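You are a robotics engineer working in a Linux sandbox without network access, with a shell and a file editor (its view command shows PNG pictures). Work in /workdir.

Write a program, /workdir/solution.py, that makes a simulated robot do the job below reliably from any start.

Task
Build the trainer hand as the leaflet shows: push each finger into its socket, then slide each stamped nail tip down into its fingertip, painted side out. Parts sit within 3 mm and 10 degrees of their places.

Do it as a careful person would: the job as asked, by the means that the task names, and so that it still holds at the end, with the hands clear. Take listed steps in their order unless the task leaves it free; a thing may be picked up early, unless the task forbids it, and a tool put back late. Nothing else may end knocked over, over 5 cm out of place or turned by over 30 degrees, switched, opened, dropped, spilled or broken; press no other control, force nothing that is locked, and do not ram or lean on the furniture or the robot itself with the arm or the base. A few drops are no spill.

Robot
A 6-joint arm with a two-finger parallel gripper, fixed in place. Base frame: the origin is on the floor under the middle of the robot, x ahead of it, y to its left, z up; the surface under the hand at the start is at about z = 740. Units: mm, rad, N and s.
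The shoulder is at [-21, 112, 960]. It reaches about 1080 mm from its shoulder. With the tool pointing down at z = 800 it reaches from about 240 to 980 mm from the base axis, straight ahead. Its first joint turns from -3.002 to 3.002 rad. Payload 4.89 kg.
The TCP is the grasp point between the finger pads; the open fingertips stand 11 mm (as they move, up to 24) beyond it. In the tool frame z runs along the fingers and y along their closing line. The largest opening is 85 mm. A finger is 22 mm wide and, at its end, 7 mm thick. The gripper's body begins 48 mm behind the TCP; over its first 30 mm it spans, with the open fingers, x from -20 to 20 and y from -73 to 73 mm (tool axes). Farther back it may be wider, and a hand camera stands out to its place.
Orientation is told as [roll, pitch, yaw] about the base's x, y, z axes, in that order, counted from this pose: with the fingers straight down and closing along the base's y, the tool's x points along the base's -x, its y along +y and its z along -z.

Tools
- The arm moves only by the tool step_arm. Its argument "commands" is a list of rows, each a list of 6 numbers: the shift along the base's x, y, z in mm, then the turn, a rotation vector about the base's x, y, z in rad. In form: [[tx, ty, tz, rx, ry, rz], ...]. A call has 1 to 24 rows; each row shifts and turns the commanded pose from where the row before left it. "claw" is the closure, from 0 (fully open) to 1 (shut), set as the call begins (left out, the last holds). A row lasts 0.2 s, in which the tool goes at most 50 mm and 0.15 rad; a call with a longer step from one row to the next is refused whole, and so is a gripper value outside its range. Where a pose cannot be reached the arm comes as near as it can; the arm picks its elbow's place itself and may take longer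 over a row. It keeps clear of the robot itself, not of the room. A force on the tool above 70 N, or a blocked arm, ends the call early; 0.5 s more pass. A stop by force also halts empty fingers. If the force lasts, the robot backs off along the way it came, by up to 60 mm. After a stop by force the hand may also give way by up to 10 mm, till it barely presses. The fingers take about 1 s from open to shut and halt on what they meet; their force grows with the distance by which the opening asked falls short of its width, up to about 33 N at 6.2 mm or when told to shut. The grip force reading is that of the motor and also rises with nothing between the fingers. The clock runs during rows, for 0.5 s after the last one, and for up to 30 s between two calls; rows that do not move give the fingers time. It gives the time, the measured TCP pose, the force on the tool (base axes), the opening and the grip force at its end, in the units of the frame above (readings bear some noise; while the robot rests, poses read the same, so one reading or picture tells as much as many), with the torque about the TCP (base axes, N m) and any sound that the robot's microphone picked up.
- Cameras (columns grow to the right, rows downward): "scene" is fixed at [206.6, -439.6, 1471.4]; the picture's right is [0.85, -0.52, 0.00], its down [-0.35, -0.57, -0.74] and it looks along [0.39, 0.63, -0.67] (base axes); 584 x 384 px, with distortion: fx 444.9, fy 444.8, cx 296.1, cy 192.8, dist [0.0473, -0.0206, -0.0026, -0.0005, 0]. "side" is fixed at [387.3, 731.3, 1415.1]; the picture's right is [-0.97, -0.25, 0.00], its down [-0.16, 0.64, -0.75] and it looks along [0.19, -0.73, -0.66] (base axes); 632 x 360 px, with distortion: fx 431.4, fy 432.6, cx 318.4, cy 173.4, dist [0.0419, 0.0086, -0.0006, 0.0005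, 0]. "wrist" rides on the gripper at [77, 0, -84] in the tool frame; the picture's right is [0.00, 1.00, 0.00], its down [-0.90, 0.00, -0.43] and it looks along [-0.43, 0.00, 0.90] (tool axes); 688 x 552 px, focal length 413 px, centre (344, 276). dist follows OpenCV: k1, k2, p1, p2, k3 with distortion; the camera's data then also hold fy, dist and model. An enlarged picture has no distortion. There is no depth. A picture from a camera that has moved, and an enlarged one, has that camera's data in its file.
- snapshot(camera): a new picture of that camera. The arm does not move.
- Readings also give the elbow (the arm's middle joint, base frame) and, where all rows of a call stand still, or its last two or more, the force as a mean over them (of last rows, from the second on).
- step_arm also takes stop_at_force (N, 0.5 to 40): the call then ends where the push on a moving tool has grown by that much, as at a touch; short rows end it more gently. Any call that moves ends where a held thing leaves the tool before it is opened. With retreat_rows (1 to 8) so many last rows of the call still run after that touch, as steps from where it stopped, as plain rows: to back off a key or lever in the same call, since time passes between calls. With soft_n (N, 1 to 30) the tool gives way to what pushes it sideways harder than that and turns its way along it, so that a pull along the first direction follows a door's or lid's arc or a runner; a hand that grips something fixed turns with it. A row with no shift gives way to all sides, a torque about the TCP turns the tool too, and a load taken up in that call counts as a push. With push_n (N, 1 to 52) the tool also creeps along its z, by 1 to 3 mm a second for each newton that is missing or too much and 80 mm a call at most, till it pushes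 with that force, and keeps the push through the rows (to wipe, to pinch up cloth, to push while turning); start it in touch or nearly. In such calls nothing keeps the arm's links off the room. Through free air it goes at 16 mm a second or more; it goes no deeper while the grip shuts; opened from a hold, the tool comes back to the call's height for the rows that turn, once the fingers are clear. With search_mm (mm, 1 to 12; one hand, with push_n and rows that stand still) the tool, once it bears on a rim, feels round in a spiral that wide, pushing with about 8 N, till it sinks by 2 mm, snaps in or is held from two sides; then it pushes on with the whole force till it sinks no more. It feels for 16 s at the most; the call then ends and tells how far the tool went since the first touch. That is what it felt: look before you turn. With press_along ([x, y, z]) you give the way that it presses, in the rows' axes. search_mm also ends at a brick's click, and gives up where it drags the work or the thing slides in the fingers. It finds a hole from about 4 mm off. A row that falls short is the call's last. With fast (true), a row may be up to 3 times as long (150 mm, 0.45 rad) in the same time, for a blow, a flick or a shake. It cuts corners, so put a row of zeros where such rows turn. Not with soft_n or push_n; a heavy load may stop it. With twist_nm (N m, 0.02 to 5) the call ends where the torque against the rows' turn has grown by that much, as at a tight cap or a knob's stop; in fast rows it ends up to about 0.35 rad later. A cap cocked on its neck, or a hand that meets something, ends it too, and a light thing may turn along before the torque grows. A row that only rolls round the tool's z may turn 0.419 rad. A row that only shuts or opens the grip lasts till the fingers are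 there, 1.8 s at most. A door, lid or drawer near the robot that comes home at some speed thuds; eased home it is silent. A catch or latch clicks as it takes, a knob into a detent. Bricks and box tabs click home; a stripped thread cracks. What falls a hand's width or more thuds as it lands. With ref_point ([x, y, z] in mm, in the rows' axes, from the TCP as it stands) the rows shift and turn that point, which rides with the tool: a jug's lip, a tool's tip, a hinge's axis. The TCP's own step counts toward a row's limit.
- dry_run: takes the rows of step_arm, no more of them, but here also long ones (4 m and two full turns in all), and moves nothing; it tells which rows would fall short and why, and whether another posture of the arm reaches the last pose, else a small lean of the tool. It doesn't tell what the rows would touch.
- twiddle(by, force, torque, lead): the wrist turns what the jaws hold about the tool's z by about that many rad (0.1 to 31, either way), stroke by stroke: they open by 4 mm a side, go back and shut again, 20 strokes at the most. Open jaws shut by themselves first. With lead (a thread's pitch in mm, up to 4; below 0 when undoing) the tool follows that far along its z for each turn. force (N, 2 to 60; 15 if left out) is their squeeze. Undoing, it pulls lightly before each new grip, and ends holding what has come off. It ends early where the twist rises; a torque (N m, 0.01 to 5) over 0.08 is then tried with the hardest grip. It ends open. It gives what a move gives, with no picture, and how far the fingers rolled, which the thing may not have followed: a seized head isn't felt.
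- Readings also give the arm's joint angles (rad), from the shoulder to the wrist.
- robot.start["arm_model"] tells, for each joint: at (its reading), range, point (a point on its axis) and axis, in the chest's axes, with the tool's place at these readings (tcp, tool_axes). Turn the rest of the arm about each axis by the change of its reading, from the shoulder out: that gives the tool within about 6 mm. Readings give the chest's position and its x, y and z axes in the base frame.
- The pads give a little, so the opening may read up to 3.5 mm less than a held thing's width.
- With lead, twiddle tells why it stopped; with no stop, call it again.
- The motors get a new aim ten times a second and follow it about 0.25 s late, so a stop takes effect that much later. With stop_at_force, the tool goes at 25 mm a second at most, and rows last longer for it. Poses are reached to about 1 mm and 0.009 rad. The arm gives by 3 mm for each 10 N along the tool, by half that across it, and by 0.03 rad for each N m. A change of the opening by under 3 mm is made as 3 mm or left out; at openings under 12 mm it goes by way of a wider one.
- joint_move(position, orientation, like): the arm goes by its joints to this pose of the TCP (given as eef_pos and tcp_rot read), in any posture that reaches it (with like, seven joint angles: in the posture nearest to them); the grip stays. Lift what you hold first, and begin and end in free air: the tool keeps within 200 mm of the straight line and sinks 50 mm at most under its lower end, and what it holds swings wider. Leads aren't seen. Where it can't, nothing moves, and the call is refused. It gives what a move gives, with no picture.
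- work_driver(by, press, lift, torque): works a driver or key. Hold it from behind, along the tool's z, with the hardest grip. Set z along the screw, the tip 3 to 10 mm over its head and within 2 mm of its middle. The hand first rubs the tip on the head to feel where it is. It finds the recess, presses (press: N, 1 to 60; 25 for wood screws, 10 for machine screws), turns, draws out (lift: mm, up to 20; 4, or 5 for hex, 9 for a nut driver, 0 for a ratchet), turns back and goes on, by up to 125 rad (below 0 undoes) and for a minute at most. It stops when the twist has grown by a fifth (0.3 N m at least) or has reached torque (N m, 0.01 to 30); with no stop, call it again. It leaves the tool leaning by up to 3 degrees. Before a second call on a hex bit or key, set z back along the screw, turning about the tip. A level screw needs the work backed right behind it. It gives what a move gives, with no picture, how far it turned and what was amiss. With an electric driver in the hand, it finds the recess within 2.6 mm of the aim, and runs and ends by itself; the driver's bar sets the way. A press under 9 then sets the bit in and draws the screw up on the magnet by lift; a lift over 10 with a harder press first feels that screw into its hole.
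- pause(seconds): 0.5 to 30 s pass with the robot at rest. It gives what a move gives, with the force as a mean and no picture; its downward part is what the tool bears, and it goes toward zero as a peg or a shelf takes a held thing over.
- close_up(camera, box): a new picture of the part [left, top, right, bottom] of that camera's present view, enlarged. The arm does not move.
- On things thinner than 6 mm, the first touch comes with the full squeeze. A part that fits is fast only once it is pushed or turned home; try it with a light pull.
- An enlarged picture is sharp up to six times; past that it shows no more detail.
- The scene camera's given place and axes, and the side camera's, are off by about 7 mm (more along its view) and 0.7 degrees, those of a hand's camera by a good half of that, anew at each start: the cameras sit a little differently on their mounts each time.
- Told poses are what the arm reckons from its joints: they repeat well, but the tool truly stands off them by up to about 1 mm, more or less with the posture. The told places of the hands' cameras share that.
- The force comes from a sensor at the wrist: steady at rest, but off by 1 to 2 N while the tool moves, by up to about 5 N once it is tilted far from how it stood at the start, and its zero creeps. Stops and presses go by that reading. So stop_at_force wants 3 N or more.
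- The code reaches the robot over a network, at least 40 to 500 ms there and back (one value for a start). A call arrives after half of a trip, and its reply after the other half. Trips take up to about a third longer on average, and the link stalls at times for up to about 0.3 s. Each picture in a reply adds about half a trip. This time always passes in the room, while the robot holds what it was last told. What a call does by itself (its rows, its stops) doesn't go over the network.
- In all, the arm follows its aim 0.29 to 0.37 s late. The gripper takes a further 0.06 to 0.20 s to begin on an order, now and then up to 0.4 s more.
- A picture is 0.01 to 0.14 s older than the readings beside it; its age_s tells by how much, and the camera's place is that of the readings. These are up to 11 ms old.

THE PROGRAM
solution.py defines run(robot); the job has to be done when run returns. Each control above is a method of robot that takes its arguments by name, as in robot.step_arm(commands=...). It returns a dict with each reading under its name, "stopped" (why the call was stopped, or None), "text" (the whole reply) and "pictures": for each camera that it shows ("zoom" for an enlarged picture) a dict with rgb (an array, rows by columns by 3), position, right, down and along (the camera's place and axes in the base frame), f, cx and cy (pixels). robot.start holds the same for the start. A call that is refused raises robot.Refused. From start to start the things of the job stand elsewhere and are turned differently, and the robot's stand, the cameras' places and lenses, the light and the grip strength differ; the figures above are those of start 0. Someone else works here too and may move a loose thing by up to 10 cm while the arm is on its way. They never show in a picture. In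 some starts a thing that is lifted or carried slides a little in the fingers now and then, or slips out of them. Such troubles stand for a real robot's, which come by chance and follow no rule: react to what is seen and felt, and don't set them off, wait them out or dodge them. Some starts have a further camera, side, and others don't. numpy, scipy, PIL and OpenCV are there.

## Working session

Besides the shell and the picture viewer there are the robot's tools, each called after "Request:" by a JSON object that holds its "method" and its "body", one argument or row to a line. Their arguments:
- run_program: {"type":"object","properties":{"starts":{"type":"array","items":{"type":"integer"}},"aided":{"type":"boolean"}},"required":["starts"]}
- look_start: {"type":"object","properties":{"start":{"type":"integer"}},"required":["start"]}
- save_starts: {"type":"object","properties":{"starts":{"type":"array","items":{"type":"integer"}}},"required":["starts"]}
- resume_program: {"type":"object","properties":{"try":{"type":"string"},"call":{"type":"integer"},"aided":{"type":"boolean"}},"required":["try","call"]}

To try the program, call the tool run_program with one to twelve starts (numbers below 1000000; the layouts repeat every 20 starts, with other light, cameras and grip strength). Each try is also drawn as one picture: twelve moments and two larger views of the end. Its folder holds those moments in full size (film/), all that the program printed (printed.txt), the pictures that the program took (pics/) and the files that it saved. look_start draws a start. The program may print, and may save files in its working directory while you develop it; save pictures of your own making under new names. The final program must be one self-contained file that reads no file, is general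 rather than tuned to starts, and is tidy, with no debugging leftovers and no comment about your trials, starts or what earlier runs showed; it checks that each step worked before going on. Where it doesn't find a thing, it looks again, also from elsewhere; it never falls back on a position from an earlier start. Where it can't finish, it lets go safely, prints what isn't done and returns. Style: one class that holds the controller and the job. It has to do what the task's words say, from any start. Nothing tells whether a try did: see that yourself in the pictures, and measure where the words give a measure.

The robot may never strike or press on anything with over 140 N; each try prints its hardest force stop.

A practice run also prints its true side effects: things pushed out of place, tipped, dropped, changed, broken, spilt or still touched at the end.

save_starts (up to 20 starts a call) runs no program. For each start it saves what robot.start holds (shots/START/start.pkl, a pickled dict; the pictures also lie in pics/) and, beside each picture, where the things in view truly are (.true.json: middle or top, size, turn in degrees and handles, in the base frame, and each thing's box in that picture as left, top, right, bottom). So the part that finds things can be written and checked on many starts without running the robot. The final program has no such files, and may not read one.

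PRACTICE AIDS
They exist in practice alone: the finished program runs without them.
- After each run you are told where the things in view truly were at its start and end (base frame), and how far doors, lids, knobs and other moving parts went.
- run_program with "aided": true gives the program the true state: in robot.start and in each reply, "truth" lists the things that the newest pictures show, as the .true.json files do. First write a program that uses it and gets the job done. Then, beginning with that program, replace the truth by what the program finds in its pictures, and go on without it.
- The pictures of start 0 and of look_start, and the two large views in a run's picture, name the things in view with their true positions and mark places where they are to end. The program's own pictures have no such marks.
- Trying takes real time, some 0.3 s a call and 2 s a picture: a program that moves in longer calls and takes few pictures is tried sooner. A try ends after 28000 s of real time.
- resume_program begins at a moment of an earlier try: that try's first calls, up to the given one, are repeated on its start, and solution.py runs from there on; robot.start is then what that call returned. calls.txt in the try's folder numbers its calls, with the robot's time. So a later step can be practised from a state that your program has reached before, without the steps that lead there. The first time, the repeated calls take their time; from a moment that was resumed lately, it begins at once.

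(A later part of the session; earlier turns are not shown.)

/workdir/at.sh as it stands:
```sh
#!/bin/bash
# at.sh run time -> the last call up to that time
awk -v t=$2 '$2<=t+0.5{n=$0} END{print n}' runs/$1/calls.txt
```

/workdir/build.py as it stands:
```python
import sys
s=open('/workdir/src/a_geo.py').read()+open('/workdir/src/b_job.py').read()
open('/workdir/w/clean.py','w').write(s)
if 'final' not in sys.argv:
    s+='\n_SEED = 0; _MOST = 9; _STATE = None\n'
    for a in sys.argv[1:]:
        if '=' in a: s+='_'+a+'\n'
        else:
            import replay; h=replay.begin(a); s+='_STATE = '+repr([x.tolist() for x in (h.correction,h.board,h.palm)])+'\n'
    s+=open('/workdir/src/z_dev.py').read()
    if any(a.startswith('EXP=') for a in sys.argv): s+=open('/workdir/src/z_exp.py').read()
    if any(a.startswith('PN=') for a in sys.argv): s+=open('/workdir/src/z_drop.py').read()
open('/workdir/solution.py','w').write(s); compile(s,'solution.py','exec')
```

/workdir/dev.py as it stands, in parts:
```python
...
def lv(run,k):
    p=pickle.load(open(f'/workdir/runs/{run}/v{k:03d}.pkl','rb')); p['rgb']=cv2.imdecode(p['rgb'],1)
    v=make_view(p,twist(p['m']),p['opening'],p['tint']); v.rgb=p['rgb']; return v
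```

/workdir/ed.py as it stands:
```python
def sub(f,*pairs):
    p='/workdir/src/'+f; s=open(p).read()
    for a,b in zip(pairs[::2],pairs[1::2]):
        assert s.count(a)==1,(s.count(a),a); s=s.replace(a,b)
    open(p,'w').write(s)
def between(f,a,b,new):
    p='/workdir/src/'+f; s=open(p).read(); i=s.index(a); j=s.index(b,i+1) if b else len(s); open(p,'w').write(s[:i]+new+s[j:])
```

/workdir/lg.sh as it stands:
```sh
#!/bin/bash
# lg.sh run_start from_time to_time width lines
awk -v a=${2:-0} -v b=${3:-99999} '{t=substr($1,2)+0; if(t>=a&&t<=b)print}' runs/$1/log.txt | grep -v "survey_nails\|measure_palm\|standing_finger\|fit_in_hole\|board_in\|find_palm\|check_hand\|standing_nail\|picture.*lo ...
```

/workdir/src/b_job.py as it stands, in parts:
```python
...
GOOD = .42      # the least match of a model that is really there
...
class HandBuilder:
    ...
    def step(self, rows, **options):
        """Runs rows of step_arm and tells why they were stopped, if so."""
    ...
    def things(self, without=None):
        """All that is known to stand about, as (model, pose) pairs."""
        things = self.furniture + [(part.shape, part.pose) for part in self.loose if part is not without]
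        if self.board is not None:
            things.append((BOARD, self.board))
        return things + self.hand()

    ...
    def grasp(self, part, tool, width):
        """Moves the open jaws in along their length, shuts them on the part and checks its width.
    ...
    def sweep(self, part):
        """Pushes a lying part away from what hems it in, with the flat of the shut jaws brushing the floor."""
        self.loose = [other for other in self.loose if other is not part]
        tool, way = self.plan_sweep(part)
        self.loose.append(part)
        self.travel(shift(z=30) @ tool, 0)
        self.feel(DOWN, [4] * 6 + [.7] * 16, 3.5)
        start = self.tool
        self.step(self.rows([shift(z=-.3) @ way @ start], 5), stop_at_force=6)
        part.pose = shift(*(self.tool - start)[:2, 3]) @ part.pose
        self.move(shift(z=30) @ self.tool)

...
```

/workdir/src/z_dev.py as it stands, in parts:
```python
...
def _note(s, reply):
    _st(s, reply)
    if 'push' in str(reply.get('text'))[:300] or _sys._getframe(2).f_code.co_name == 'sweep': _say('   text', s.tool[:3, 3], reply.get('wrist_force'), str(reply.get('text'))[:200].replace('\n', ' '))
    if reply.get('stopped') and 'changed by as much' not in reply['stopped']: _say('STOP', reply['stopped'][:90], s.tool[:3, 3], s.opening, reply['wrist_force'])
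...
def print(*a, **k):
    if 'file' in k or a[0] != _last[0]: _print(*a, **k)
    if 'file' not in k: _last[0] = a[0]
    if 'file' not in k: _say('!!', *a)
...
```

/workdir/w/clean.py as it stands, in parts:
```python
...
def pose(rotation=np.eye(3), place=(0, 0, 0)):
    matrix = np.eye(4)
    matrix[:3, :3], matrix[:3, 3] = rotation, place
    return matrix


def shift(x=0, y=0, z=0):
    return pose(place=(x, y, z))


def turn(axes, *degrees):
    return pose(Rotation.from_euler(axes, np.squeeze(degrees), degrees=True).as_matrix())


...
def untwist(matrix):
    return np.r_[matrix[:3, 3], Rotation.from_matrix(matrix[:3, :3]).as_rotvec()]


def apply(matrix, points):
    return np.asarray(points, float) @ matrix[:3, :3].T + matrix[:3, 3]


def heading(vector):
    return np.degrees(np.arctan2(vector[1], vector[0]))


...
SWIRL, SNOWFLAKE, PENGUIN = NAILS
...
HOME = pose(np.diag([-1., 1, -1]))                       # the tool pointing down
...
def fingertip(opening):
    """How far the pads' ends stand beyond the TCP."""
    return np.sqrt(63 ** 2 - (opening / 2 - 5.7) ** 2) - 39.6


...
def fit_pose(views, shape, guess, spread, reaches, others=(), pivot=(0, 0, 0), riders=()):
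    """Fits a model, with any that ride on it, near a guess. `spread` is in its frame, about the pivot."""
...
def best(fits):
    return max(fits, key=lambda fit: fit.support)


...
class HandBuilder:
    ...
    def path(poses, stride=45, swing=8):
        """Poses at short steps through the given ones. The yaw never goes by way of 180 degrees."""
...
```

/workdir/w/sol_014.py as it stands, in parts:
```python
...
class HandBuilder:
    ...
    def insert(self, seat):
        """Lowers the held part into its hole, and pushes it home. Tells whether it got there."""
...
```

```bash
cd /workdir; cat dev.py | head -40; sed -n 318,340p runs/034_start55/log.txt | cut -c1-200; python -c "
import cv2,numpy as np
a=[cv2.imread('runs/034_start55/o%03d.jpg'%k) for k in (81,86,91)]+[cv2.imread('runs/034_start52/o075.jpg')]
cv2.imwrite('w/m.png',np.vstack([np.hstack(a[:2]),np.hstack(a[2:])]))"
```

```text
import sys,pickle,time; sys.path.insert(0,'/workdir/src')
from a_geo import *
np.set_printoptions(precision=2,suppress=True,linewidth=170)
def ld(f,m=np.zeros(6),opening=None):
    p=pickle.load(open(f if f.endswith('.pkl') else f+'.pkl','rb')); v=make_view(p,twist(m),opening or p.get('opening',85.1)); v.rgb=p['rgb']; v.B=p.get('B'); return v
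def show(v,things,others=(),hand=True,s=1):
    im=cv2.resize(v.rgb[:,:,::-1],None,fx=s,fy=s,interpolation=cv2.INTER_CUBIC).copy(); eye=inv(v.pose)
    for sh,T in things:
        P,N,C,_=edge_points(v,sh,eye@T,carried(eye,list(others)+(v.hand if hand else [])))
        for (a,b),n in zip((project(v,apply(eye@T,P))+.5)*s-.5,N):
            cv2.line(im,(int(a*16),int(b*16)),(int((a+2*n[0])*16),int((b+2*n[1])*16)),(0,255,0),1,cv2.LINE_AA,4)
    return im
def sheet(ims,cols,out='/workdir/w/m.png',s=1):
    ims=[cv2.resize(i,None,fx=s,fy=s,interpolation=cv2.INTER_AREA) for i in ims]
    h=max(i.shape[0] for i in ims); w=max(i.shape[1] for i in ims); M=np.zeros((-(-len(ims)//cols)*h,cols*w,3),np.uint8)
    for k,i in enumerate(ims): M[k//cols*h:k//cols*h+i.shape[0],k%cols*w:k%cols*w+i.shape[1]]=i
    cv2.imwrite(out,M)
def resid(v,sh,M,blk=(),reach=.8):
    p,n,c,_=edge_points(v,sh,M,blk)
    if not len(p): return p,np.zeros(0),np.zeros(0),n
    s=apply(M,p); sc=v.focal/s[:,2]; st=np.maximum(reach*sc/16,.4)
    e,w=edge_evidence(v,project(v,s),n,c,st); pull=e**2*np.exp(-.5*(w/(reach*sc[:,None]))**2); b=pull.argmax(1); r=np.arange(len(p))
    return p,w[r,b]/sc,e[r,b],n
def lv(run,k):
    p=pickle.load(open(f'/workdir/runs/{run}/v{k:03d}.pkl','rb')); p['rgb']=cv2.imdecode(p['rgb'],1)
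    v=make_view(p,twist(p['m']),p['opening'],p['tint']); v.rgb=p['rgb']; return v
[795] picture 82 look [ 621.35   79.88 1152.82]
[795]    fit board_in  [82] [ 0.42  0.15 -0.  ] 0.75 869
[797] picture 83 look [ 590.79   86.54 1028.76]
[797]    fit measure_palm  [83] [ 0.09  0.1   0.29 -0.47] 0.54 108
[797]    best fit_in_hole medium finger [644.62 113.21 832.08] 0.65
[797]    best fit_in_hole thumb [645.26 143.56 796.73] 0.62
[797]    best fit_in_hole long finger [644.6   87.55 832.46] 0.63
[797]    best fit_in_hole medium finger [644.41  61.53 831.65] 0.61
[797]    best fit_in_hole little finger [643.79  36.25 832.16] 0.58
[797]    best fit_in_hole blue swirl nail tip [639.6  113.31 900.49] 0.91
[797]    best fit_in_hole teal penguin nail tip [639.87 143.45 843.91] 0.74
[797]    best fit_in_hole blue swirl nail tip [639.73  87.27 914.85] 0.88
[802] picture 84 look [ 508.06 -115.45  892.66]
[802]    best fit_in_hole blue swirl nail tip [622.13 -73.5  751.21] 0.57
[802]    best fit_in_hole blue swirl nail tip [622.13 -73.5  751.21] 0.57
[806] picture 85 look [ 595.27 -119.3   874.55]
[806]    best fit_in_hole blue swirl nail tip [622.79 -73.07 748.1 ] 0.53
[806]    best fit_in_hole blue swirl nail tip [622.79 -73.07 748.1 ] 0.53
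[806]    best fit_in_hole blue swirl nail tip [ 622.17 -199.56  746.29] 0.9
[806] survey [643.8   79.64 747.83] 0.0 [644.04  74.65 748.12] -0.3 [] missing []
[814] picture 86 take_upright [621.67 -73.73 816.98]
[814]    fit take_upright white snowflake nail tip [86] [ 0.02  0.02 -0.   -0.35 -0.13] 0.32 -5
[814] !! Setback: the white snowflake nail tip is no longer where it was
```

View /workdir/w/m.png

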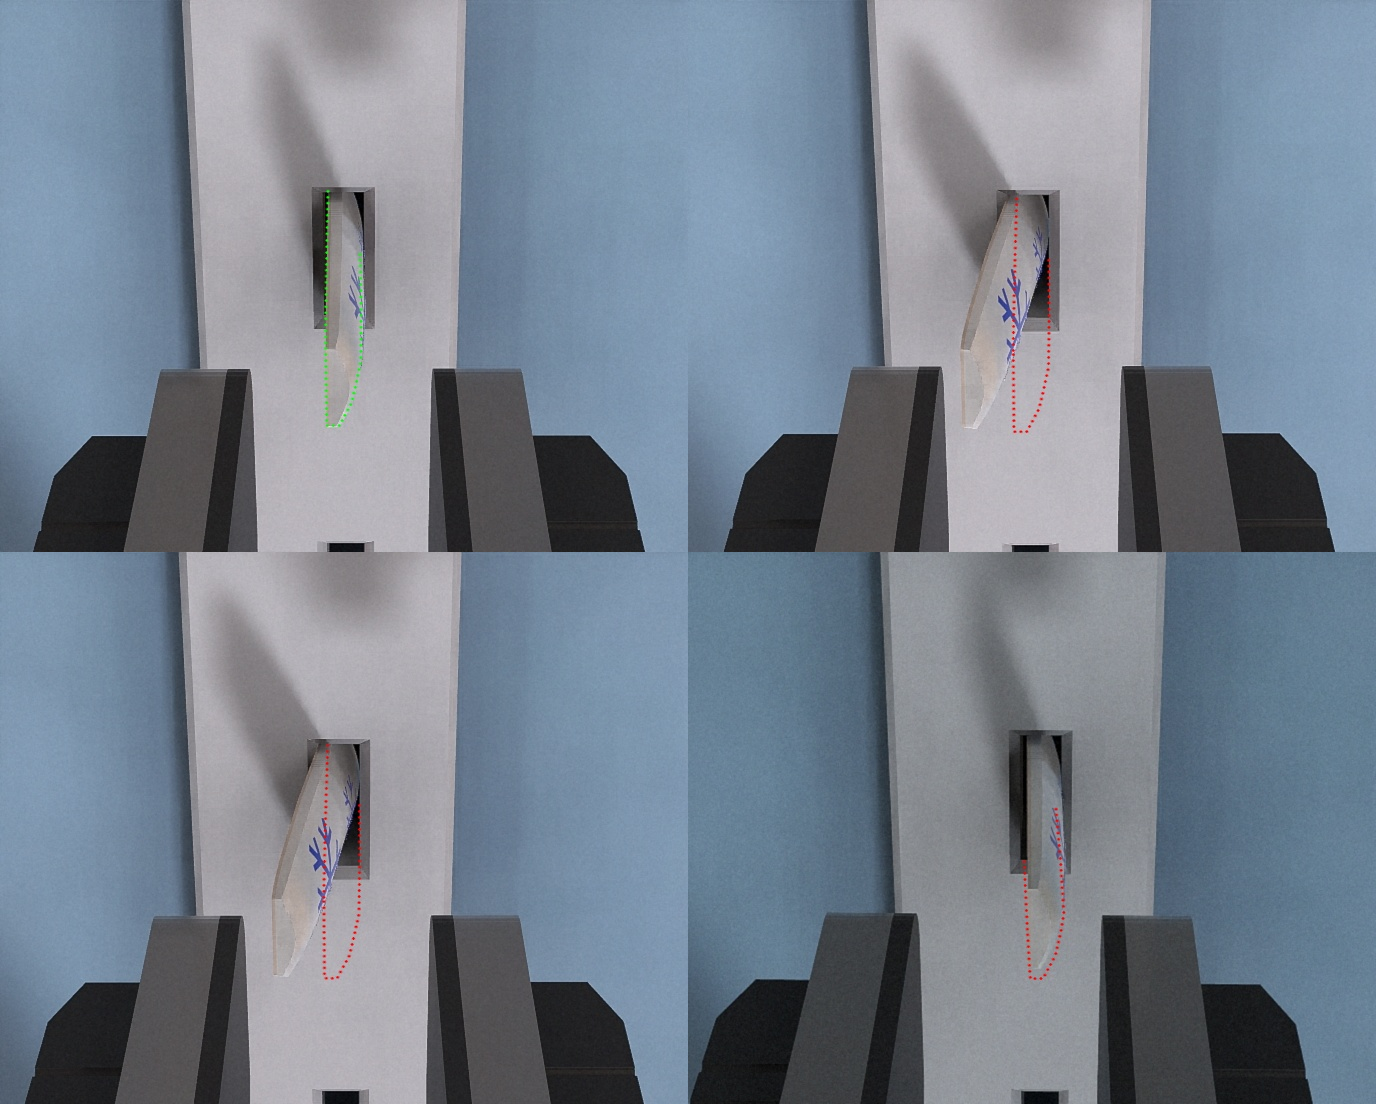

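```bash
cd /workdir; cat > w/t30.py <<'E'
import sys,glob,re; sys.path.insert(0,'/workdir'); sys.path.insert(0,'/workdir/w')
from dev import lv, show, sheet
import clean as C
from clean import *
np.set_printoptions(precision=2,suppress=True,linewidth=170)
rows=[]
for f in sorted(glob.glob('/workdir/runs/0[23]*/log.txt')):
    for m in re.finditer(r'fit take_upright white snowflake nail tip \[(\d+)\] (\[.*?\]) ([\d.]+)',open(f).read()):
        rows.append((f.split('/')[-2],int(m[1]),float(m[3])))
ims=[]
for run,k,m in rows:
    try: v=lv(run,k)
    except Exception as e: continue
    sh=SNOWFLAKE
    side=90 if v.tool[0,1]<0 else -90
    res=[]
    for side in (90,-90):
        tool=shift(z=sh.top-sh.held_length+fingertip(3.1))@turn('z',side)@HOME
        P=v.tool@inv(shift(z=sh.held_length+12)@tool)
        if P[0,0]>0: break
    def fit(P):
        return best(fit_pose([v],sh,P@shift(z=6)@turn('y',l)@shift(z=-6),(.5,.7,.3,0,.03,.02),(3,1.2,.6),pivot=(0,0,6)) for l in (0,-7,7))
    f=fit(P); d=untwist(inv(P@shift(z=6))@f.pose@shift(z=6))*[1,1,1,57,57,57]
    wrong=[round(float(fit(shift(*o)@P).match),2) for o in [(8,0,0),(-8,0,0),(0,10,0),(0,-10,0),(13,5,0),(0,20,0)]]
    print(run,k,m,round(float(f.match),2),d,wrong)
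E
python w/t30.py
```

```text
024_start36 41 0.48 0.47 [-0.98  0.17 -0.06  0.05 -3.69 -0.84] [0.13, 0.07, 0.27, 0.42, 0.41, 0.1]
024_start37 71 0.6 0.61 [ 0.08  0.05  0.06  0.06 -2.41 -1.  ] [0.14, 0.11, 0.33, 0.42, 0.42, 0.2]
024_start38 44 0.54 0.57 [-0.46 -0.29 -0.01 -0.   -0.76  2.22] [0.12, 0.06, 0.32, 0.42, 0.41, 0.1]
024_start39 55 0.51 0.57 [-0.15 -0.22 -0.03  0.   -1.56 -0.03] [0.12, 0.1, 0.28, 0.41, 0.41, 0.15]
024_start40 42 0.65 0.61 [-0.24 -0.55 -0.03  0.   -0.12  1.25] [0.13, 0.09, 0.31, 0.44, 0.42, 0.18]
024_start41 111 0.55 0.47 [-0.31  0.46  0.02  0.01 -4.17 -0.13] [0.12, 0.1, 0.26, 0.47, 0.42, 0.09]
024_start42 73 0.6 0.56 [ 0.54  0.04  0.02  0.   -0.9   1.84] [0.14, 0.25, 0.32, 0.4, 0.41, 0.15]
024_start43 43 0.51 0.56 [ 0.2  -0.41 -0.02 -0.   -1.89 -1.11] [0.11, 0.25, 0.31, 0.42, 0.4, 0.16]
025_start37 52 0.57 0.61 [-1.2   0.11 -0.   -0.   -1.51  0.15] [0.13, 0.22, 0.26, 0.39, 0.32, 0.11]
025_start42 83 0.63 0.57 [ 0.66 -0.17 -0.   -0.   -0.65  1.08] [0.14, 0.24, 0.33, 0.4, 0.39, 0.16]
025_start44 96 0.65 0.63 [-0.21 -0.73 -0.05 -0.   -0.86  1.66] [0.13, 0.12, 0.32, 0.47, 0.42, 0.21]
025_start45 85 0.59 0.6 [ 0.37 -0.6  -0.    0.   -1.04  2.39] [0.12, 0.25, 0.28, 0.44, 0.41, 0.17]
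025_start46 94 0.51 0.54 [ 0.35 -1.   -0.1  -0.   -1.31 -0.48] [0.12, 0.25, 0.3, 0.43, 0.4, 0.2]
025_start47 71 0.54 0.58 [-0.62 -0.08  0.02 -0.   -1.52 -0.51] [0.12, 0.19, 0.31, 0.41, 0.41, 0.11]
025_start48 61 0.54 0.58 [-0.91 -0.28  0.01  0.   -1.77 -1.65] [0.11, 0.18, 0.33, 0.37, 0.31, 0.14]
025_start48 66 0.27 0.3 [-0.16  0.28 -0.03 -0.   -1.82  0.44] [0.16, 0.23, 0.25, 0.16, 0.34, 0.17]
025_start48 92 0.32 0.33 [ 0.76  0.02  0.    0.   -1.25 -0.35] [0.15, 0.22, 0.26, 0.09, 0.35, 0.19]
025_start48 97 0.19 0.33 [ 0.25  0.01 -0.01 -0.   -1.24 -0.92] [0.15, 0.21, 0.26, 0.17, 0.34, 0.18]
025_start49 61 0.6 0.62 [-0.85 -0.68 -0.07  0.   -1.59 -0.61] [0.15, 0.21, 0.32, 0.44, 0.24, 0.15]
028_start42 65 0.59 0.55 [ 0.86  0.09  0.03 -0.   -0.98  1.93] [0.14, 0.24, 0.3, 0.38, 0.4, 0.16]
030_start42 47 0.56 0.53 [ 0.33 -0.14  0.   -0.   -0.93  2.22] [0.12, 0.25, 0.31, 0.4, 0.4, 0.16]
031_start45 67 0.59 0.57 [-0.12 -0.45 -0.03 -0.   -1.    2.02] [0.1, 0.05, 0.28, 0.41, 0.41, 0.19]
032_start45 50 0.61 0.61 [ 0.47 -1.12 -0.08  0.   -0.71  1.89] [0.11, 0.23, 0.27, 0.45, 0.41, 0.13]
033_start41 10 0.58 0.51 [-0.55 -0.05 -0.02  0.   -1.75  0.35] [0.13, 0.07, 0.26, 0.45, 0.42, 0.09]
034_start50 69 0.54 0.58 [ 0.57 -0.44  0.    0.   -1.57 -1.34] [0.12, 0.24, 0.3, 0.42, 0.39, 0.14]
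034_start51 54 0.54 0.56 [-0.42 -0.59 -0.01 -0.   -1.34 -1.37] [0.11, 0.13, 0.28, 0.38, 0.4, 0.1]
034_start52 75 0.35 0.31 [-0.94 -0.02 -0.08  0.   -7.62 -0.01] [0.14, 0.25, 0.19, 0.35, 0.3, 0.07]
034_start52 79 0.43 0.57 [-1.06 -0.39 -0.01 -0.   -1.21  1.03] [0.11, 0.06, 0.29, 0.42, 0.4, 0.08]
034_start53 61 0.48 0.6 [-0.23 -0.89 -0.04  0.   -0.68  2.37] [0.11, 0.05, 0.28, 0.46, 0.41, 0.21]
034_start54 62 0.52 0.58 [ 0.69 -0.75 -0.04  0.   -1.58 -0.79] [0.13, 0.24, 0.29, 0.44, 0.42, 0.2]
034_start55 81 0.65 0.62 [-0.06 -0.41 -0.02  0.   -0.07  1.07] [0.13, 0.11, 0.33, 0.43, 0.42, 0.18]
034_start55 86 0.32 0.59 [0.45 0.14 0.03 0.02 8.7  0.37] [0.16, 0.26, 0.21, 0.33, 0.42, 0.1]
034_start55 91 0.32 0.6 [-0.03  0.22  0.06  0.03  8.7   0.42] [0.14, 0.05, 0.21, 0.33, 0.41, 0.13]
034_start55 96 0.33 0.6 [-0.24  0.32  0.06  0.03  8.6   0.55] [0.14, 0.11, 0.21, 0.32, 0.42, 0.13]
034_start55 101 0.32 0.61 [ 0.49 -0.09 -0.03  0.03  8.54  0.53] [0.19, 0.26, 0.24, 0.33, 0.42, 0.13]
034_start55 106 0.32 0.61 [ 0.12 -0.6  -0.06  0.04  8.79  0.61] [0.16, 0.05, 0.22, 0.34, 0.42, 0.07]
```

```bash
cd /workdir; python - <<'E'
from ed import *
between('b_job.py', "        spread = (.5, .7, .3, 0, .03, .02) if shape.nail", "        self.grasp(part, part.pose @ grasp.tool, 2 * shape.half[0])",
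'''        spread, leans = ((.5, .7, .3, 0, .03, .02), (0, -7, 7)) if shape.nail else ((.8, .8, .3, 0, 0, .06), [0])
        found = best(fit_pose([view], shape, part.pose @ turn('y', lean) @ shift(-lean / 10), spread, (3, 1.2, .6),
                              self.things(part), (0, 0, 6)) for lean in leans)
        if found.match < GOOD - .15 * shape.nail:
            raise RuntimeError(f'the {shape.name} is no longer where it was')
        change, waist = inv(part.pose) @ found.pose, np.array([0, 0, shape.waist])
        part.pose = part.pose @ shift(*apply(change, waist) - waist) @ turn('z', heading(change[:, 0]))
''')
E
sed -n '/def take_upright/,/def plan_rack/p' src/b_job.py; ./lg.sh 034_start50 60 135 200 40
```

```text
    def take_upright(self, part, seat):
        shape = part.shape
        grasp = self.grasp_from_above(shape, part.pose, seat, self.things(part))
        if grasp.room < 1:
            raise RuntimeError(f'there is no room to take the {shape.name}')
        self.travel(part.pose @ shift(z=shape.held_length + 12) @ grasp.tool, 2 * shape.half[0] + GAP)
        view = self.picture(apply(part.pose, [(0, 0, shape.top), (0, 0, shape.top - 45)]), 14)
        spread, leans = ((.5, .7, .3, 0, .03, .02), (0, -7, 7)) if shape.nail else ((.8, .8, .3, 0, 0, .06), [0])
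        found = best(fit_pose([view], shape, part.pose @ turn('y', lean) @ shift(-lean / 10), spread, (3, 1.2, .6),
                              self.things(part), (0, 0, 6)) for lean in leans)
        if found.match < GOOD - .15 * shape.nail:
            raise RuntimeError(f'the {shape.name} is no longer where it was')
        change, waist = inv(part.pose) @ found.pose, np.array([0, 0, shape.waist])
        part.pose = part.pose @ shift(*apply(change, waist) - waist) @ turn('z', heading(change[:, 0]))
        self.grasp(part, part.pose @ grasp.tool, 2 * shape.half[0])
        self.move(self.tool @ shift(z=-shape.depth - 20))

    def plan_rack(self, part, grip, width):
[69]    feel 6 stopped in row 20: F [594.33 111.72 915.61] [0.0, 0.1, 1.2] 17.1 foot [594.53 111.92 831.24]
[69] insert True [594.42 112.08 831.37] [ 0.11 -0.15 -0.13]
[71]    feel 8 stopped in row 8: F [594.33 111.72 915.61] [0.0, -0.1, 1.4] 17.1 foot [594.53 111.92 831.24]
[71] pushed [ 0.11 -0.15 -0.13]
[74] picture 12 fit_part [594.38 111.7  955.38]
[74]    fit fit_part medium finger [12] [ 0.25 -0.01 -0.23 -0.06  0.06] 0.4 -9
[79] == DONE index medium finger
[94] picture 14 take_lying [671.43 365.86 800.81]
[94]    fit take_lying thumb [14] [0.01 0.34 0.4 ] 0.59 23
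[98]    feel 5 None [660.41 339.81 772.8 ] [2.4, 0.3, -0.7] 33.6 foot 
[101] grasped thumb 22.8 23.0 [-0.23  0.66 -1.04]
[110] picture 15 rack [558.42 319.74 843.26]
[110]    grip  [ 0.22  0.02  0.7  -0.01  0.09  0.  ]
[110]    fit rack  [15] [2.35 0.48 0.21] 0.69 121
[119]    feel 6 stopped in row 6: F [560.11 321.1  813.51] [-2.1, -1.0, 3.1] 22.8 foot [575.89 321.34 763.66]
[123]    feel 6 stopped in row 7: F [557.81 319.8  812.31] [-2.7, -0.5, 2.3] 22.8 foot [573.79 320.01 762.53]
[127]    feel 6 stopped in row 6: F [561.91 320.5  813.51] [-2.8, -1.0, 3.1] 22.8 foot [577.79 320.2  763.69]
[131]    feel 6 stopped in row 7: F [560.81 318.5  813.71] [-2.6, -0.8, 3.0] 22.8 foot [576.69 318.29 763.89]
[135]    feel 6 stopped in row 6: F [559.81 323.5  813.81] [-2.2, -1.9, 2.8] 22.8 foot [575.99 323.35 764.09]
```

```bash
cd /workdir; grep -n "!!\|survey \[\|sweep\|grasped\|STOP\|SLID" runs/034_start50/log.txt | cut -c1-220 | tail -32; grep -n "!!\|survey \[\|sweep\|grasped\|STOP\|SLID" runs/034_start55/log.txt | cut -c1-220 | sed -n 5,18p
```

```text
224:[500] grasped teal penguin nail tip 3.1 3.1 [-0.2   0.01  0.36]
225:[503] !! DROP teal penguin nail tip [ -23.1  -237.12   35.99]
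226:[503] !! Setback: slip
246:[524] survey [593.9   78.02 747.09] 0.1 [594.28  74.12 747.06] 0.2 [('blue s', [4.0, -110.0, 8.0], 1, -24, -0.9)] missing []
250:[539] grasped teal penguin nail tip 3.1 3.1 [-0.38  1.16 -0.35]
265:[585] grasped blue swirl nail tip 3.1 3.1 [ 0.56 -0.27  0.1 ]
266:[588] !! DROP blue swirl nail tip [ -22.67 -278.     34.71]
267:[588] !! Setback: slip
287:[610] survey [593.47  77.92 747.09] 0.1 [594.12  74.41 747.23] 0.4 [('blue s', [5.0, -110.0, 8.0], 1, -24, -0.9)] missing []
291:[624] grasped blue swirl nail tip 3.1 3.1 [ 0.22 -0.43  0.27]
307:[664] grasped white snowflake nail tip 3.1 3.1 [-0.01  0.19  0.13]
319:[688] sweep [581.76 -15.25 781.23] [ 0.  0. -1.] [ 0.71 -0.71  0.  ] [ 36.99 -36.99   0.  ]
322:[720] !! Setback: the blue swirl nail tip is not where it was put
341:[742] survey [593.43  78.16 747.09] 0.0 [593.91  74.25 747.2 ] 0.7 [('blue s', [11.0, -112.0, 1.0], 8, -1, -1.0)] missing []
342:[742] sweep [604.75 -23.29 771.11] [-0.08  0.3  -0.95] [-0.25  0.92  0.31] [ 24.88 -92.84   0.  ]
348:[768] sweep [602.57 -41.87 771.11] [-0.08  0.3  -0.95] [-0.25  0.92  0.31] [ 24.23 -90.44   0.  ]
354:[790] sweep [601.85 -80.05 770.23] [ 0.  0. -1.] [0.5  0.87 0.  ] [24.26 42.02  0.  ]
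360:[810] sweep [610.55 -26.55 771.11] [-0.08  0.3  -0.95] [-0.25  0.92  0.31] [ 16.49 -61.53   0.  ]
366:[836] !! Setback: there is no room to stand the blue swirl nail tip up
385:[856] survey [593.5   78.09 747.09] 0.0 [593.79  73.95 747.07] 0.7 [('blue s', [21.0, -129.0, 2.0], -7, 1, -1.0)] missing []
386:[856] sweep [604.35 -69.04 770.23] [ 0.  0. -1.] [0.5  0.87 0.  ] [17.13 29.67  0.  ]
392:[877] sweep [615.94 -28.42 771.11] [-0.08  0.3  -0.95] [-0.25  0.92  0.31] [ 11.6  -43.28   0.  ]
401:[919] grasped blue swirl nail tip 33.9 34 [-0.33  0.21 -2.69]
402:[928] STOP stopped in row 6: the held thing left the tool; the commanded pose is now the measured one [ 506.76 -130.07  775.56] 32.5 [-0.4, 0.4, 0.7]
403:[928] !! Setback: the blue swirl nail tip slipped out of the jaws
422:[950] survey [593.79  78.2  747.09] 0.0 [593.8   74.15 747.14] 0.7 [('blue s', [-107.0, -228.0, -6.0], -23, -1, -1.0)] missing []
423:[950] sweep [ 494.98 -136.2   762.23] [ 0.  0. -1.] [0.5  0.87 0.  ] [-17.43 -30.18   0.  ]
432:[986] grasped blue swirl nail tip 33.6 34 [-0.32 -0.19 -3.19]
441:[1022] grasped blue swirl nail tip 13.3 13.0 [0.19 1.08 0.47]
445:[1028] !! Setback: the blue swirl nail tip does not sit in the jaws as it should
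479:[1073] survey [593.64  78.05 747.09] 0.0 [593.85  74.22 747.05] 0.7 [] missing []
483:[1089] grasped blue swirl nail tip 3.1 3.1 [-0.36 -0.84 -0.25]
51:[105] !! Setback: slip
73:[128] survey [643.81  79.44 747.83] 0.1 [644.41  74.58 747.95] 0.1 [('thumb', [35.0, 233.0, 10.0], 114, 1, 1.0)] missing []
77:[144] grasped thumb 61.9 62 [0.38 0.57 0.45]
86:[184] grasped thumb 22.8 23.0 [ 0.01  0.16 -0.31]
101:[232] grasped thumb 19.7 20 [-0.13  0.03  0.78]
116:[280] grasped long finger 17.3 17.0 [0.2  0.22 0.29]
117:[287] !! DROP long finger [ -5.38  86.68 194.7 ]
118:[287] !! Setback: slip
140:[311] survey [644.13  79.66 747.83] 0.1 [644.22  74.67 747.69] -0.0 [('long f', [-52.0, 114.0, 17.0], -70, 11, 1.0)] missing []
141:[311] sweep [616.63 203.56 786.97] [ 0.  0. -1.] [0.97 0.26 0.  ] [-82.42 -22.08   0.  ]
147:[336] sweep [616.1  203.8  786.97] [ 0.  0. -1.] [0.97 0.26 0.  ] [-82.16 -22.01   0.  ]
150:[361] !! Setback: the long finger is not where it was put
171:[384] survey [644.15  79.46 747.83] 0.0 [644.11  74.64 747.8 ] -0.0 [('long f', [-113.0, 82.0, 0.0], -57, 0, 1.0)] missing []
175:[400] grasped long finger 19.2 20.0 [-0.3   0.29 -0.33]
```

```bash
cd /workdir; ./lg.sh 034_start50 135 200 200 30; grep -n "survey \[" runs/034_start50/log.txt | head -3 | cut -c1-200; ls runs/034_start50/o01[4-9].jpg; python -c "
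import cv2,numpy as np
a=[cv2.imread('runs/034_start50/o%03d.jpg'%k) for k in (14,15,18,19)]
cv2.imwrite('w/m.png',np.vstack([np.hstack(a[:2]),np.hstack(a[2:])]))"
```

```text
[135]    feel 6 stopped in row 6: F [559.81 323.5  813.81] [-2.2, -1.9, 2.8] 22.8 foot [575.99 323.35 764.09]
[136] insert False [576.15 320.58 747.3 ] [ 0.69  2.81 18.75]
[136] !! Setback: the thumb does not go into the rack
[155] picture 18 rack [557.85 320.1  842.69]
[155]    grip SLID [-0.95  0.04  3.65 -0.01 -7.99  0.04]
[155]    fit rack  [18] [1.49 0.3  0.39] 0.56 72
[166]    feel 6 stopped in row 19: F [558.12 320.19 801.7 ] [-2.7, -1.3, 2.9] 22.8 foot [575.15 320.33 748.08]
[166] insert True [575.03 320.26 747.49] [0.13 0.07 0.59]
[168]    feel 8 stopped in row 8: F [557.92 320.29 801.6 ] [-2.9, -1.2, 2.9] 22.8 foot [575.17 320.34 748.05]
[168] pushed [0.14 0.08 0.56]
[189] survey [593.73  78.06 747.09] 0.1 [594.43  73.8  747.22] 0.0 [] missing []
29:[39] survey [594.14  78.13 747.09] 0.1 [594.29  73.49 747.3 ] 0.1 [('thumb', [64.0, 252.0, 10.0], 70, 1, 1.0)] missing []
93:[189] survey [593.73  78.06 747.09] 0.1 [594.43  73.8  747.22] 0.0 [] missing []
118:[231] survey [593.74  78.07 747.09] 0.1 [594.54  73.43 747.25] 0.1 [] missing []
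runs/034_start50/o014.jpg
runs/034_start50/o015.jpg
runs/034_start50/o016.jpg
runs/034_start50/o017.jpg
runs/034_start50/o018.jpg
runs/034_start50/o019.jpg
```

View /workdir/w/m.png

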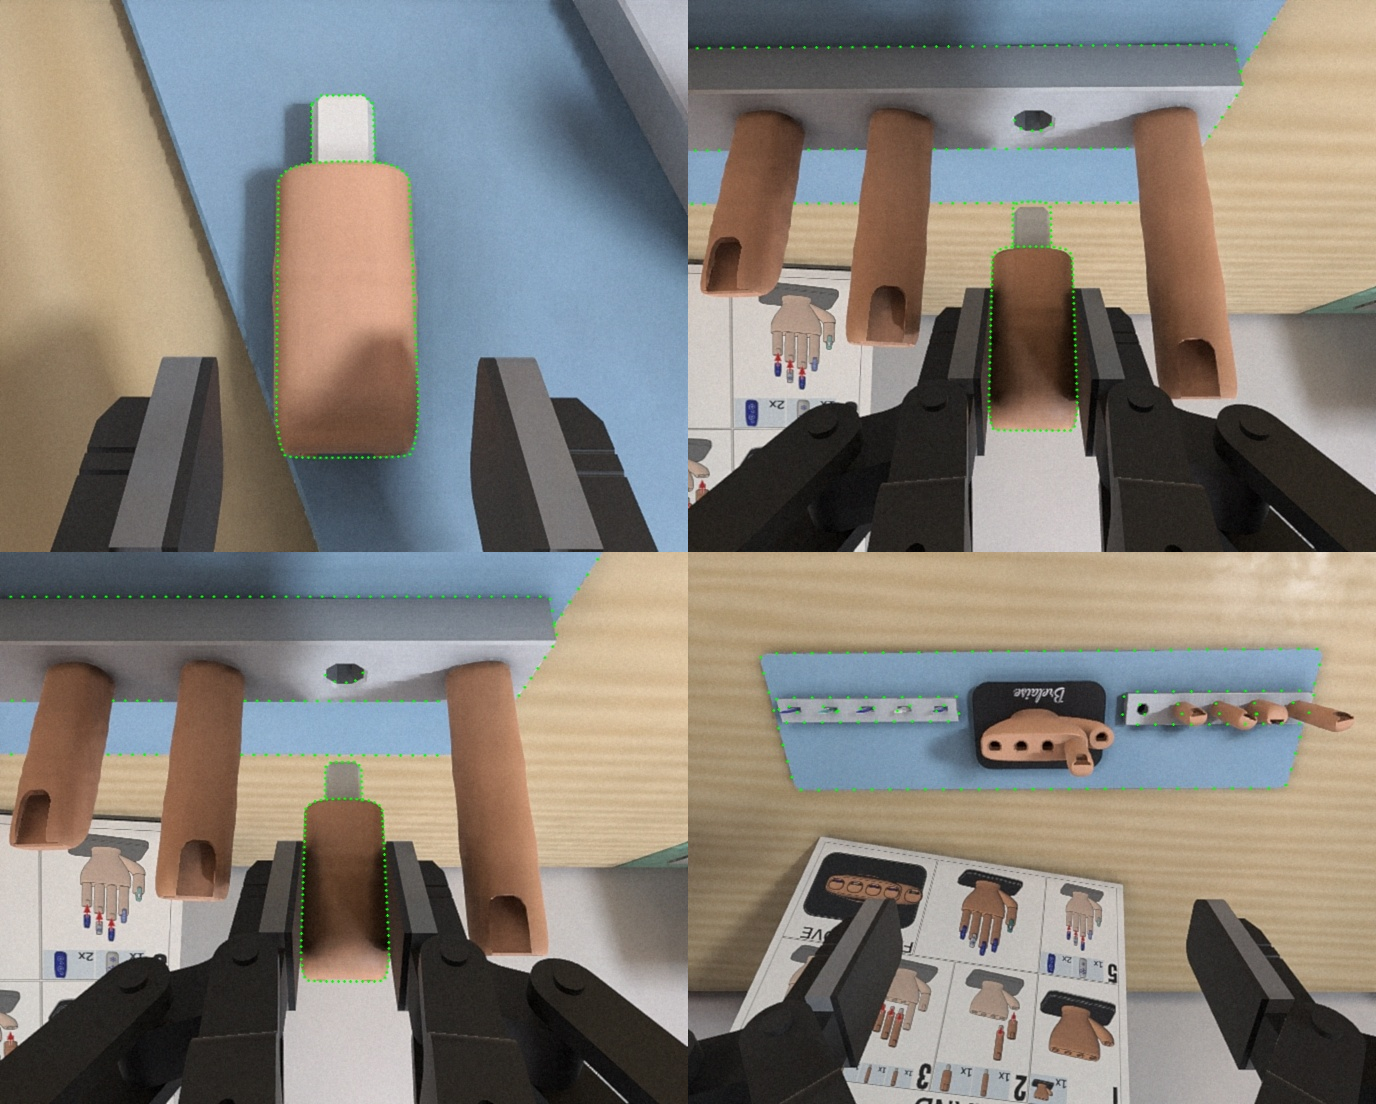

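```bash
cd /workdir; awk '{t=substr($1,2)+0; if(t>=686&&t<=935)print}' runs/034_start50/log.txt | grep -v "survey_nails\|measure_palm\|standing_finger\|fit_in_hole\|board_in\|find_palm\|check_hand\|standing_nail" | sed 's/the force on the tool changed by as much as was asked; the commanded pose now lies on the row.s line, as far along as the tool got/F/' | cut -c1-190 | grep -v "picture.*look" | head -60; grep -n "picture" runs/034_start50/log.txt | awk '{t=substr($1,index($1,"[")+1)+0; if(t>=686&&t<=935)printf "%s:%s ",t,$3}'
```

```text
[688] picture 71 fit_part [589.77  61.61 974.39]
[688]    fit fit_part white snowflake nail tip [71] [-0.36 -0.01  0.17 -1.12 -1.95] 0.8 8
[688] == DONE ring white snowflake nail tip
[688] sweep [581.76 -15.25 781.23] [ 0.  0. -1.] [ 0.71 -0.71  0.  ] [ 36.99 -36.99   0.  ]
[711]    feel 3.5 stopped in row 18: F [581.76 -14.97 782.45] [-0.4, 0.5, 0.9] 0.0 foot 
[720] !! Setback: the blue swirl nail tip is not where it was put
[742]    best lying_part blue swirl nail tip [587.34 -36.33 748.75] 0.81
[742]    fit lying_part blue swirl nail tip [76, 77] [-0.   -0.    0.   -0.02  0.03] 0.81 68
[742] survey [593.43  78.16 747.09] 0.0 [593.91  74.25 747.2 ] 0.7 [('blue s', [11.0, -112.0, 1.0], 8, -1, -1.0)] missing []
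[742] sweep [604.75 -23.29 771.11] [-0.08  0.3  -0.95] [-0.25  0.92  0.31] [ 24.88 -92.84   0.  ]
[757]    feel 3.5 stopped in row 18: F [605.45 -23.67 771.25] [-0.4, -0.2, 1.5] 0.0 foot 
[768]    best lying_part blue swirl nail tip [588.56 -53.15 748.92] 0.82
[768]    fit lying_part blue swirl nail tip [78, 79] [ 0.  0. -0.  0. -0.] 0.82 74
[768] sweep [602.57 -41.87 771.11] [-0.08  0.3  -0.95] [-0.25  0.92  0.31] [ 24.23 -90.44   0.  ]
[782]    feel 3.5 stopped in row 17: F [602.55 -42.47 771.25] [0.2, -0.1, 1.0] 0.0 foot 
[790]    best lying_part blue swirl nail tip [589.41 -58.29 748.75] 0.78
[790]    fit lying_part blue swirl nail tip [80, 81] [-0.   -0.    0.    0.01 -0.01] 0.78 62
[790] sweep [601.85 -80.05 770.23] [ 0.  0. -1.] [0.5  0.87 0.  ] [24.26 42.02  0.  ]
[802]    feel 3.5 stopped in row 15: F [601.65 -80.57 771.45] [-0.2, -0.1, 1.6] 0.0 foot 
[810]    best lying_part blue swirl nail tip [596.55 -38.   749.31] 0.81
[810]    fit lying_part blue swirl nail tip [82, 83] [-0.    0.    0.   -0.    0.04] 0.81 70
[810] sweep [610.55 -26.55 771.11] [-0.08  0.3  -0.95] [-0.25  0.92  0.31] [ 16.49 -61.53   0.  ]
[825]    feel 3.5 stopped in row 18: F [610.85 -26.67 771.36] [-0.4, -0.5, 1.6] 0.0 foot 
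[836]    best lying_part blue swirl nail tip [597.15 -49.01 748.7 ] 0.76
[836]    fit lying_part blue swirl nail tip [84, 85] [ 0.01 -0.    0.02 -0.    0.19] 0.76 59
[836] !! Setback: there is no room to stand the blue swirl nail tip up
[856]    best lying_part blue swirl nail tip [597.54 -48.95 748.72] 0.83
[856]    fit lying_part blue swirl nail tip [89, 90] [-0.01 -0.   -0.   -0.   -0.05] 0.83 74
[856] survey [593.5   78.09 747.09] 0.0 [593.79  73.95 747.07] 0.7 [('blue s', [21.0, -129.0, 2.0], -7, 1, -1.0)] missing []
[856] sweep [604.35 -69.04 770.23] [ 0.  0. -1.] [0.5  0.87 0.  ] [17.13 29.67  0.  ]
[869]    feel 3.5 stopped in row 17: F [604.46 -68.37 771.45] [-0.4, 0.0, 1.3] 0.0 foot 
[877]    best lying_part blue swirl nail tip [602.37 -39.47 749.59] 0.79
[877]    fit lying_part blue swirl nail tip [91, 92] [-0.01  0.   -0.    0.    0.03] 0.79 66
[877] sweep [615.94 -28.42 771.11] [-0.08  0.3  -0.95] [-0.25  0.92  0.31] [ 11.6  -43.28   0.  ]
[892]    feel 3.5 stopped in row 18: F [615.76 -28.37 771.45] [-0.5, -0.2, 1.5] 0.0 foot 
[901]    best lying_part blue swirl nail tip [603.71 -51.19 748.73] 0.84
[901]    fit lying_part blue swirl nail tip [93, 94] [ 0.1  -0.    0.04  0.01  0.7 ] 0.83 74
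[910] picture 95 take_lying [621.99 -48.47 808.55]
[910]    fit take_lying blue swirl nail tip [95] [ 0.07 -0.34 -0.81] 0.85 34
[917]    feel 3.5 stopped in row 21: F [622.26 -49.37 770.06] [-0.2, 0.2, 1.4] 40.9 foot 
[919] grasped blue swirl nail tip 33.9 34 [-0.33  0.21 -2.69]
[928] STOP stopped in row 6: the held thing left the tool; the commanded pose is now the measured one [ 506.76 -130.07  775.56] 32.5 [-0.4, 0.4, 0.7]
[928] !! Setback: the blue swirl nail tip slipped out of the jaws
688:71 720:72 725:73 727:74 732:75 739:76 742:77 765:78 768:79 788:80 790:81 808:82 810:83 833:84 836:85 841:86 843:87 847:88 854:89 856:90 875:91 877:92 899:93 901:94 910:95 934:96 
```

```bash
cd /workdir; grep "text" runs/034_start50/log.txt | head -12 | cut -c1-330; awk '{print}' runs/034_start50/calls.txt | sed -n 1,3p | cut -c1-200; ./at.sh 034_start50 757; grep -n "" runs/034_start50/calls.txt | awk -F: '$1>=405 && $1<=425' | cut -c1-220
```

```text
1 1.5 s step_arm
2 3.8 s step_arm
3 4.0 s snapshot
385 756.9 s step_arm
405:405 793.9 s step_arm
406:406 798.3 s step_arm
407:407 802.0 s step_arm
408:408 804.2 s step_arm
409:409 805.5 s step_arm
410:410 808.1 s step_arm
411:411 808.2 s close_up
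412:412 810.4 s step_arm
413:413 810.6 s close_up
414:414 813.0 s dry_run
415:415 815.2 s step_arm
416:416 820.8 s step_arm
417:417 825.2 s step_arm
418:418 826.7 s step_arm
419:419 828.0 s step_arm
420:420 829.8 s step_arm
421:421 833.1 s step_arm
422:422 833.3 s close_up
423:423 835.5 s step_arm
424:424 835.6 s close_up
425:425 838.3 s step_arm
```

```bash
cd /workdir; grep -n "" runs/034_start50/calls.txt | awk -F: '$1>=383 && $1<=400' | cut -c1-60 | tr '\n' ';'; python -c "
import cv2,numpy as np
a=[cv2.resize(cv2.imread('runs/034_start50/o%03d.jpg'%k),None,fx=.66,fy=.66) for k in (76,78,80,82,84,91)]
cv2.imwrite('w/m.png',np.vstack([np.hstack(a[:3]),np.hstack(a[3:])]))"
```

```text
383:383 746.4 s step_arm;384:384 752.5 s step_arm;385:385 756.9 s step_arm;386:386 758.8 s step_arm;387:387 760.1 s step_arm;388:388 761.9 s step_arm;389:389 765.2 s step_arm;390:390 765.4 s close_up;391:391 767.6 s step_arm;392:392 767.7 s close_up;393:393 770.3 s dry_run;394:394 772.5 s step_arm;395:395 777.5 s step_arm;396:396 781.6 s step_arm;397:397 782.9 s step_arm;398:398 784.2 s step_arm;399:399 786.0 s step_arm;400:400 787.9 s step_arm;
```

View /workdir/w/m.png

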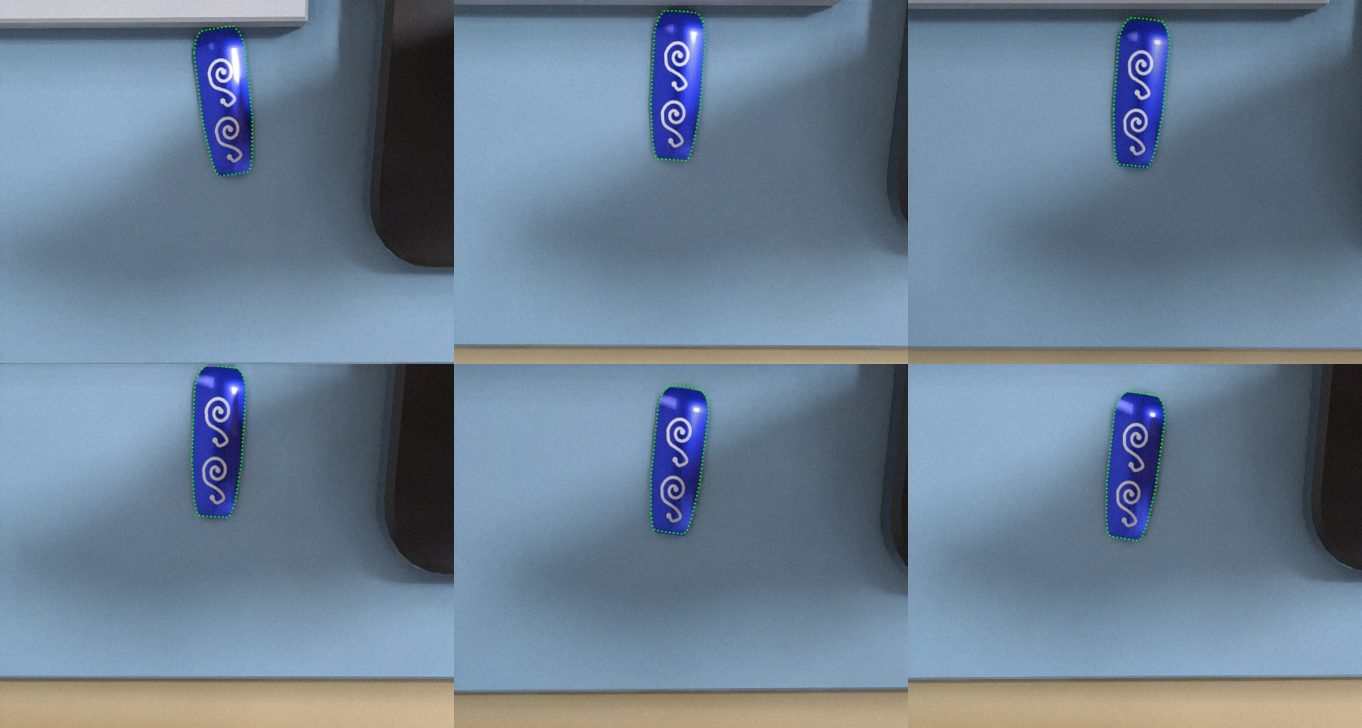

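```bash
cd /workdir; python - <<'E'
from ed import *
sub('b_job.py', '''        self.step(self.rows([shift(z=-.3) @ way @ start], 5), stop_at_force=6)
''', '''        for rise in (0, .3, .6, .6):
            aloft = shift(z=start[2, 3] + rise - self.tool[2, 3]) @ self.tool
            if not self.step(self.rows([aloft, shift(z=rise) @ way @ start], 5), stop_at_force=6):
                break
''')
s=open('src/z_dev.py').read()
s=s.replace("_sys._getframe(2).f_code.co_name == 'sweep'","'sweep' in (_sys._getframe(2).f_code.co_name, _sys._getframe(3).f_code.co_name if _sys._getframe(2).f_back else '')")
open('src/z_dev.py','w').write(s)
E
./at.sh 034_start50 742; python build.py 034_start50 SEED=9
```

```text
381 741.8 s close_upTraceback (most recent call last):
  File "/workdir/build.py", line 9, in <module>
    import replay; h=replay.begin(a); s+='_STATE = '+repr([x.tolist() for x in (h.correction,h.board,h.palm)])+'\n'
                     ~~~~~~~~~~~~^^^
  File "/workdir/replay.py", line 22, in begin
    i=next(i for i,l in enumerate(L) if 'best find_palm' in l); k=int(re.search(r'picture (\d+)',[l for l in L[:i] if ' picture ' in l][-1]).group(1))
StopIteration
```

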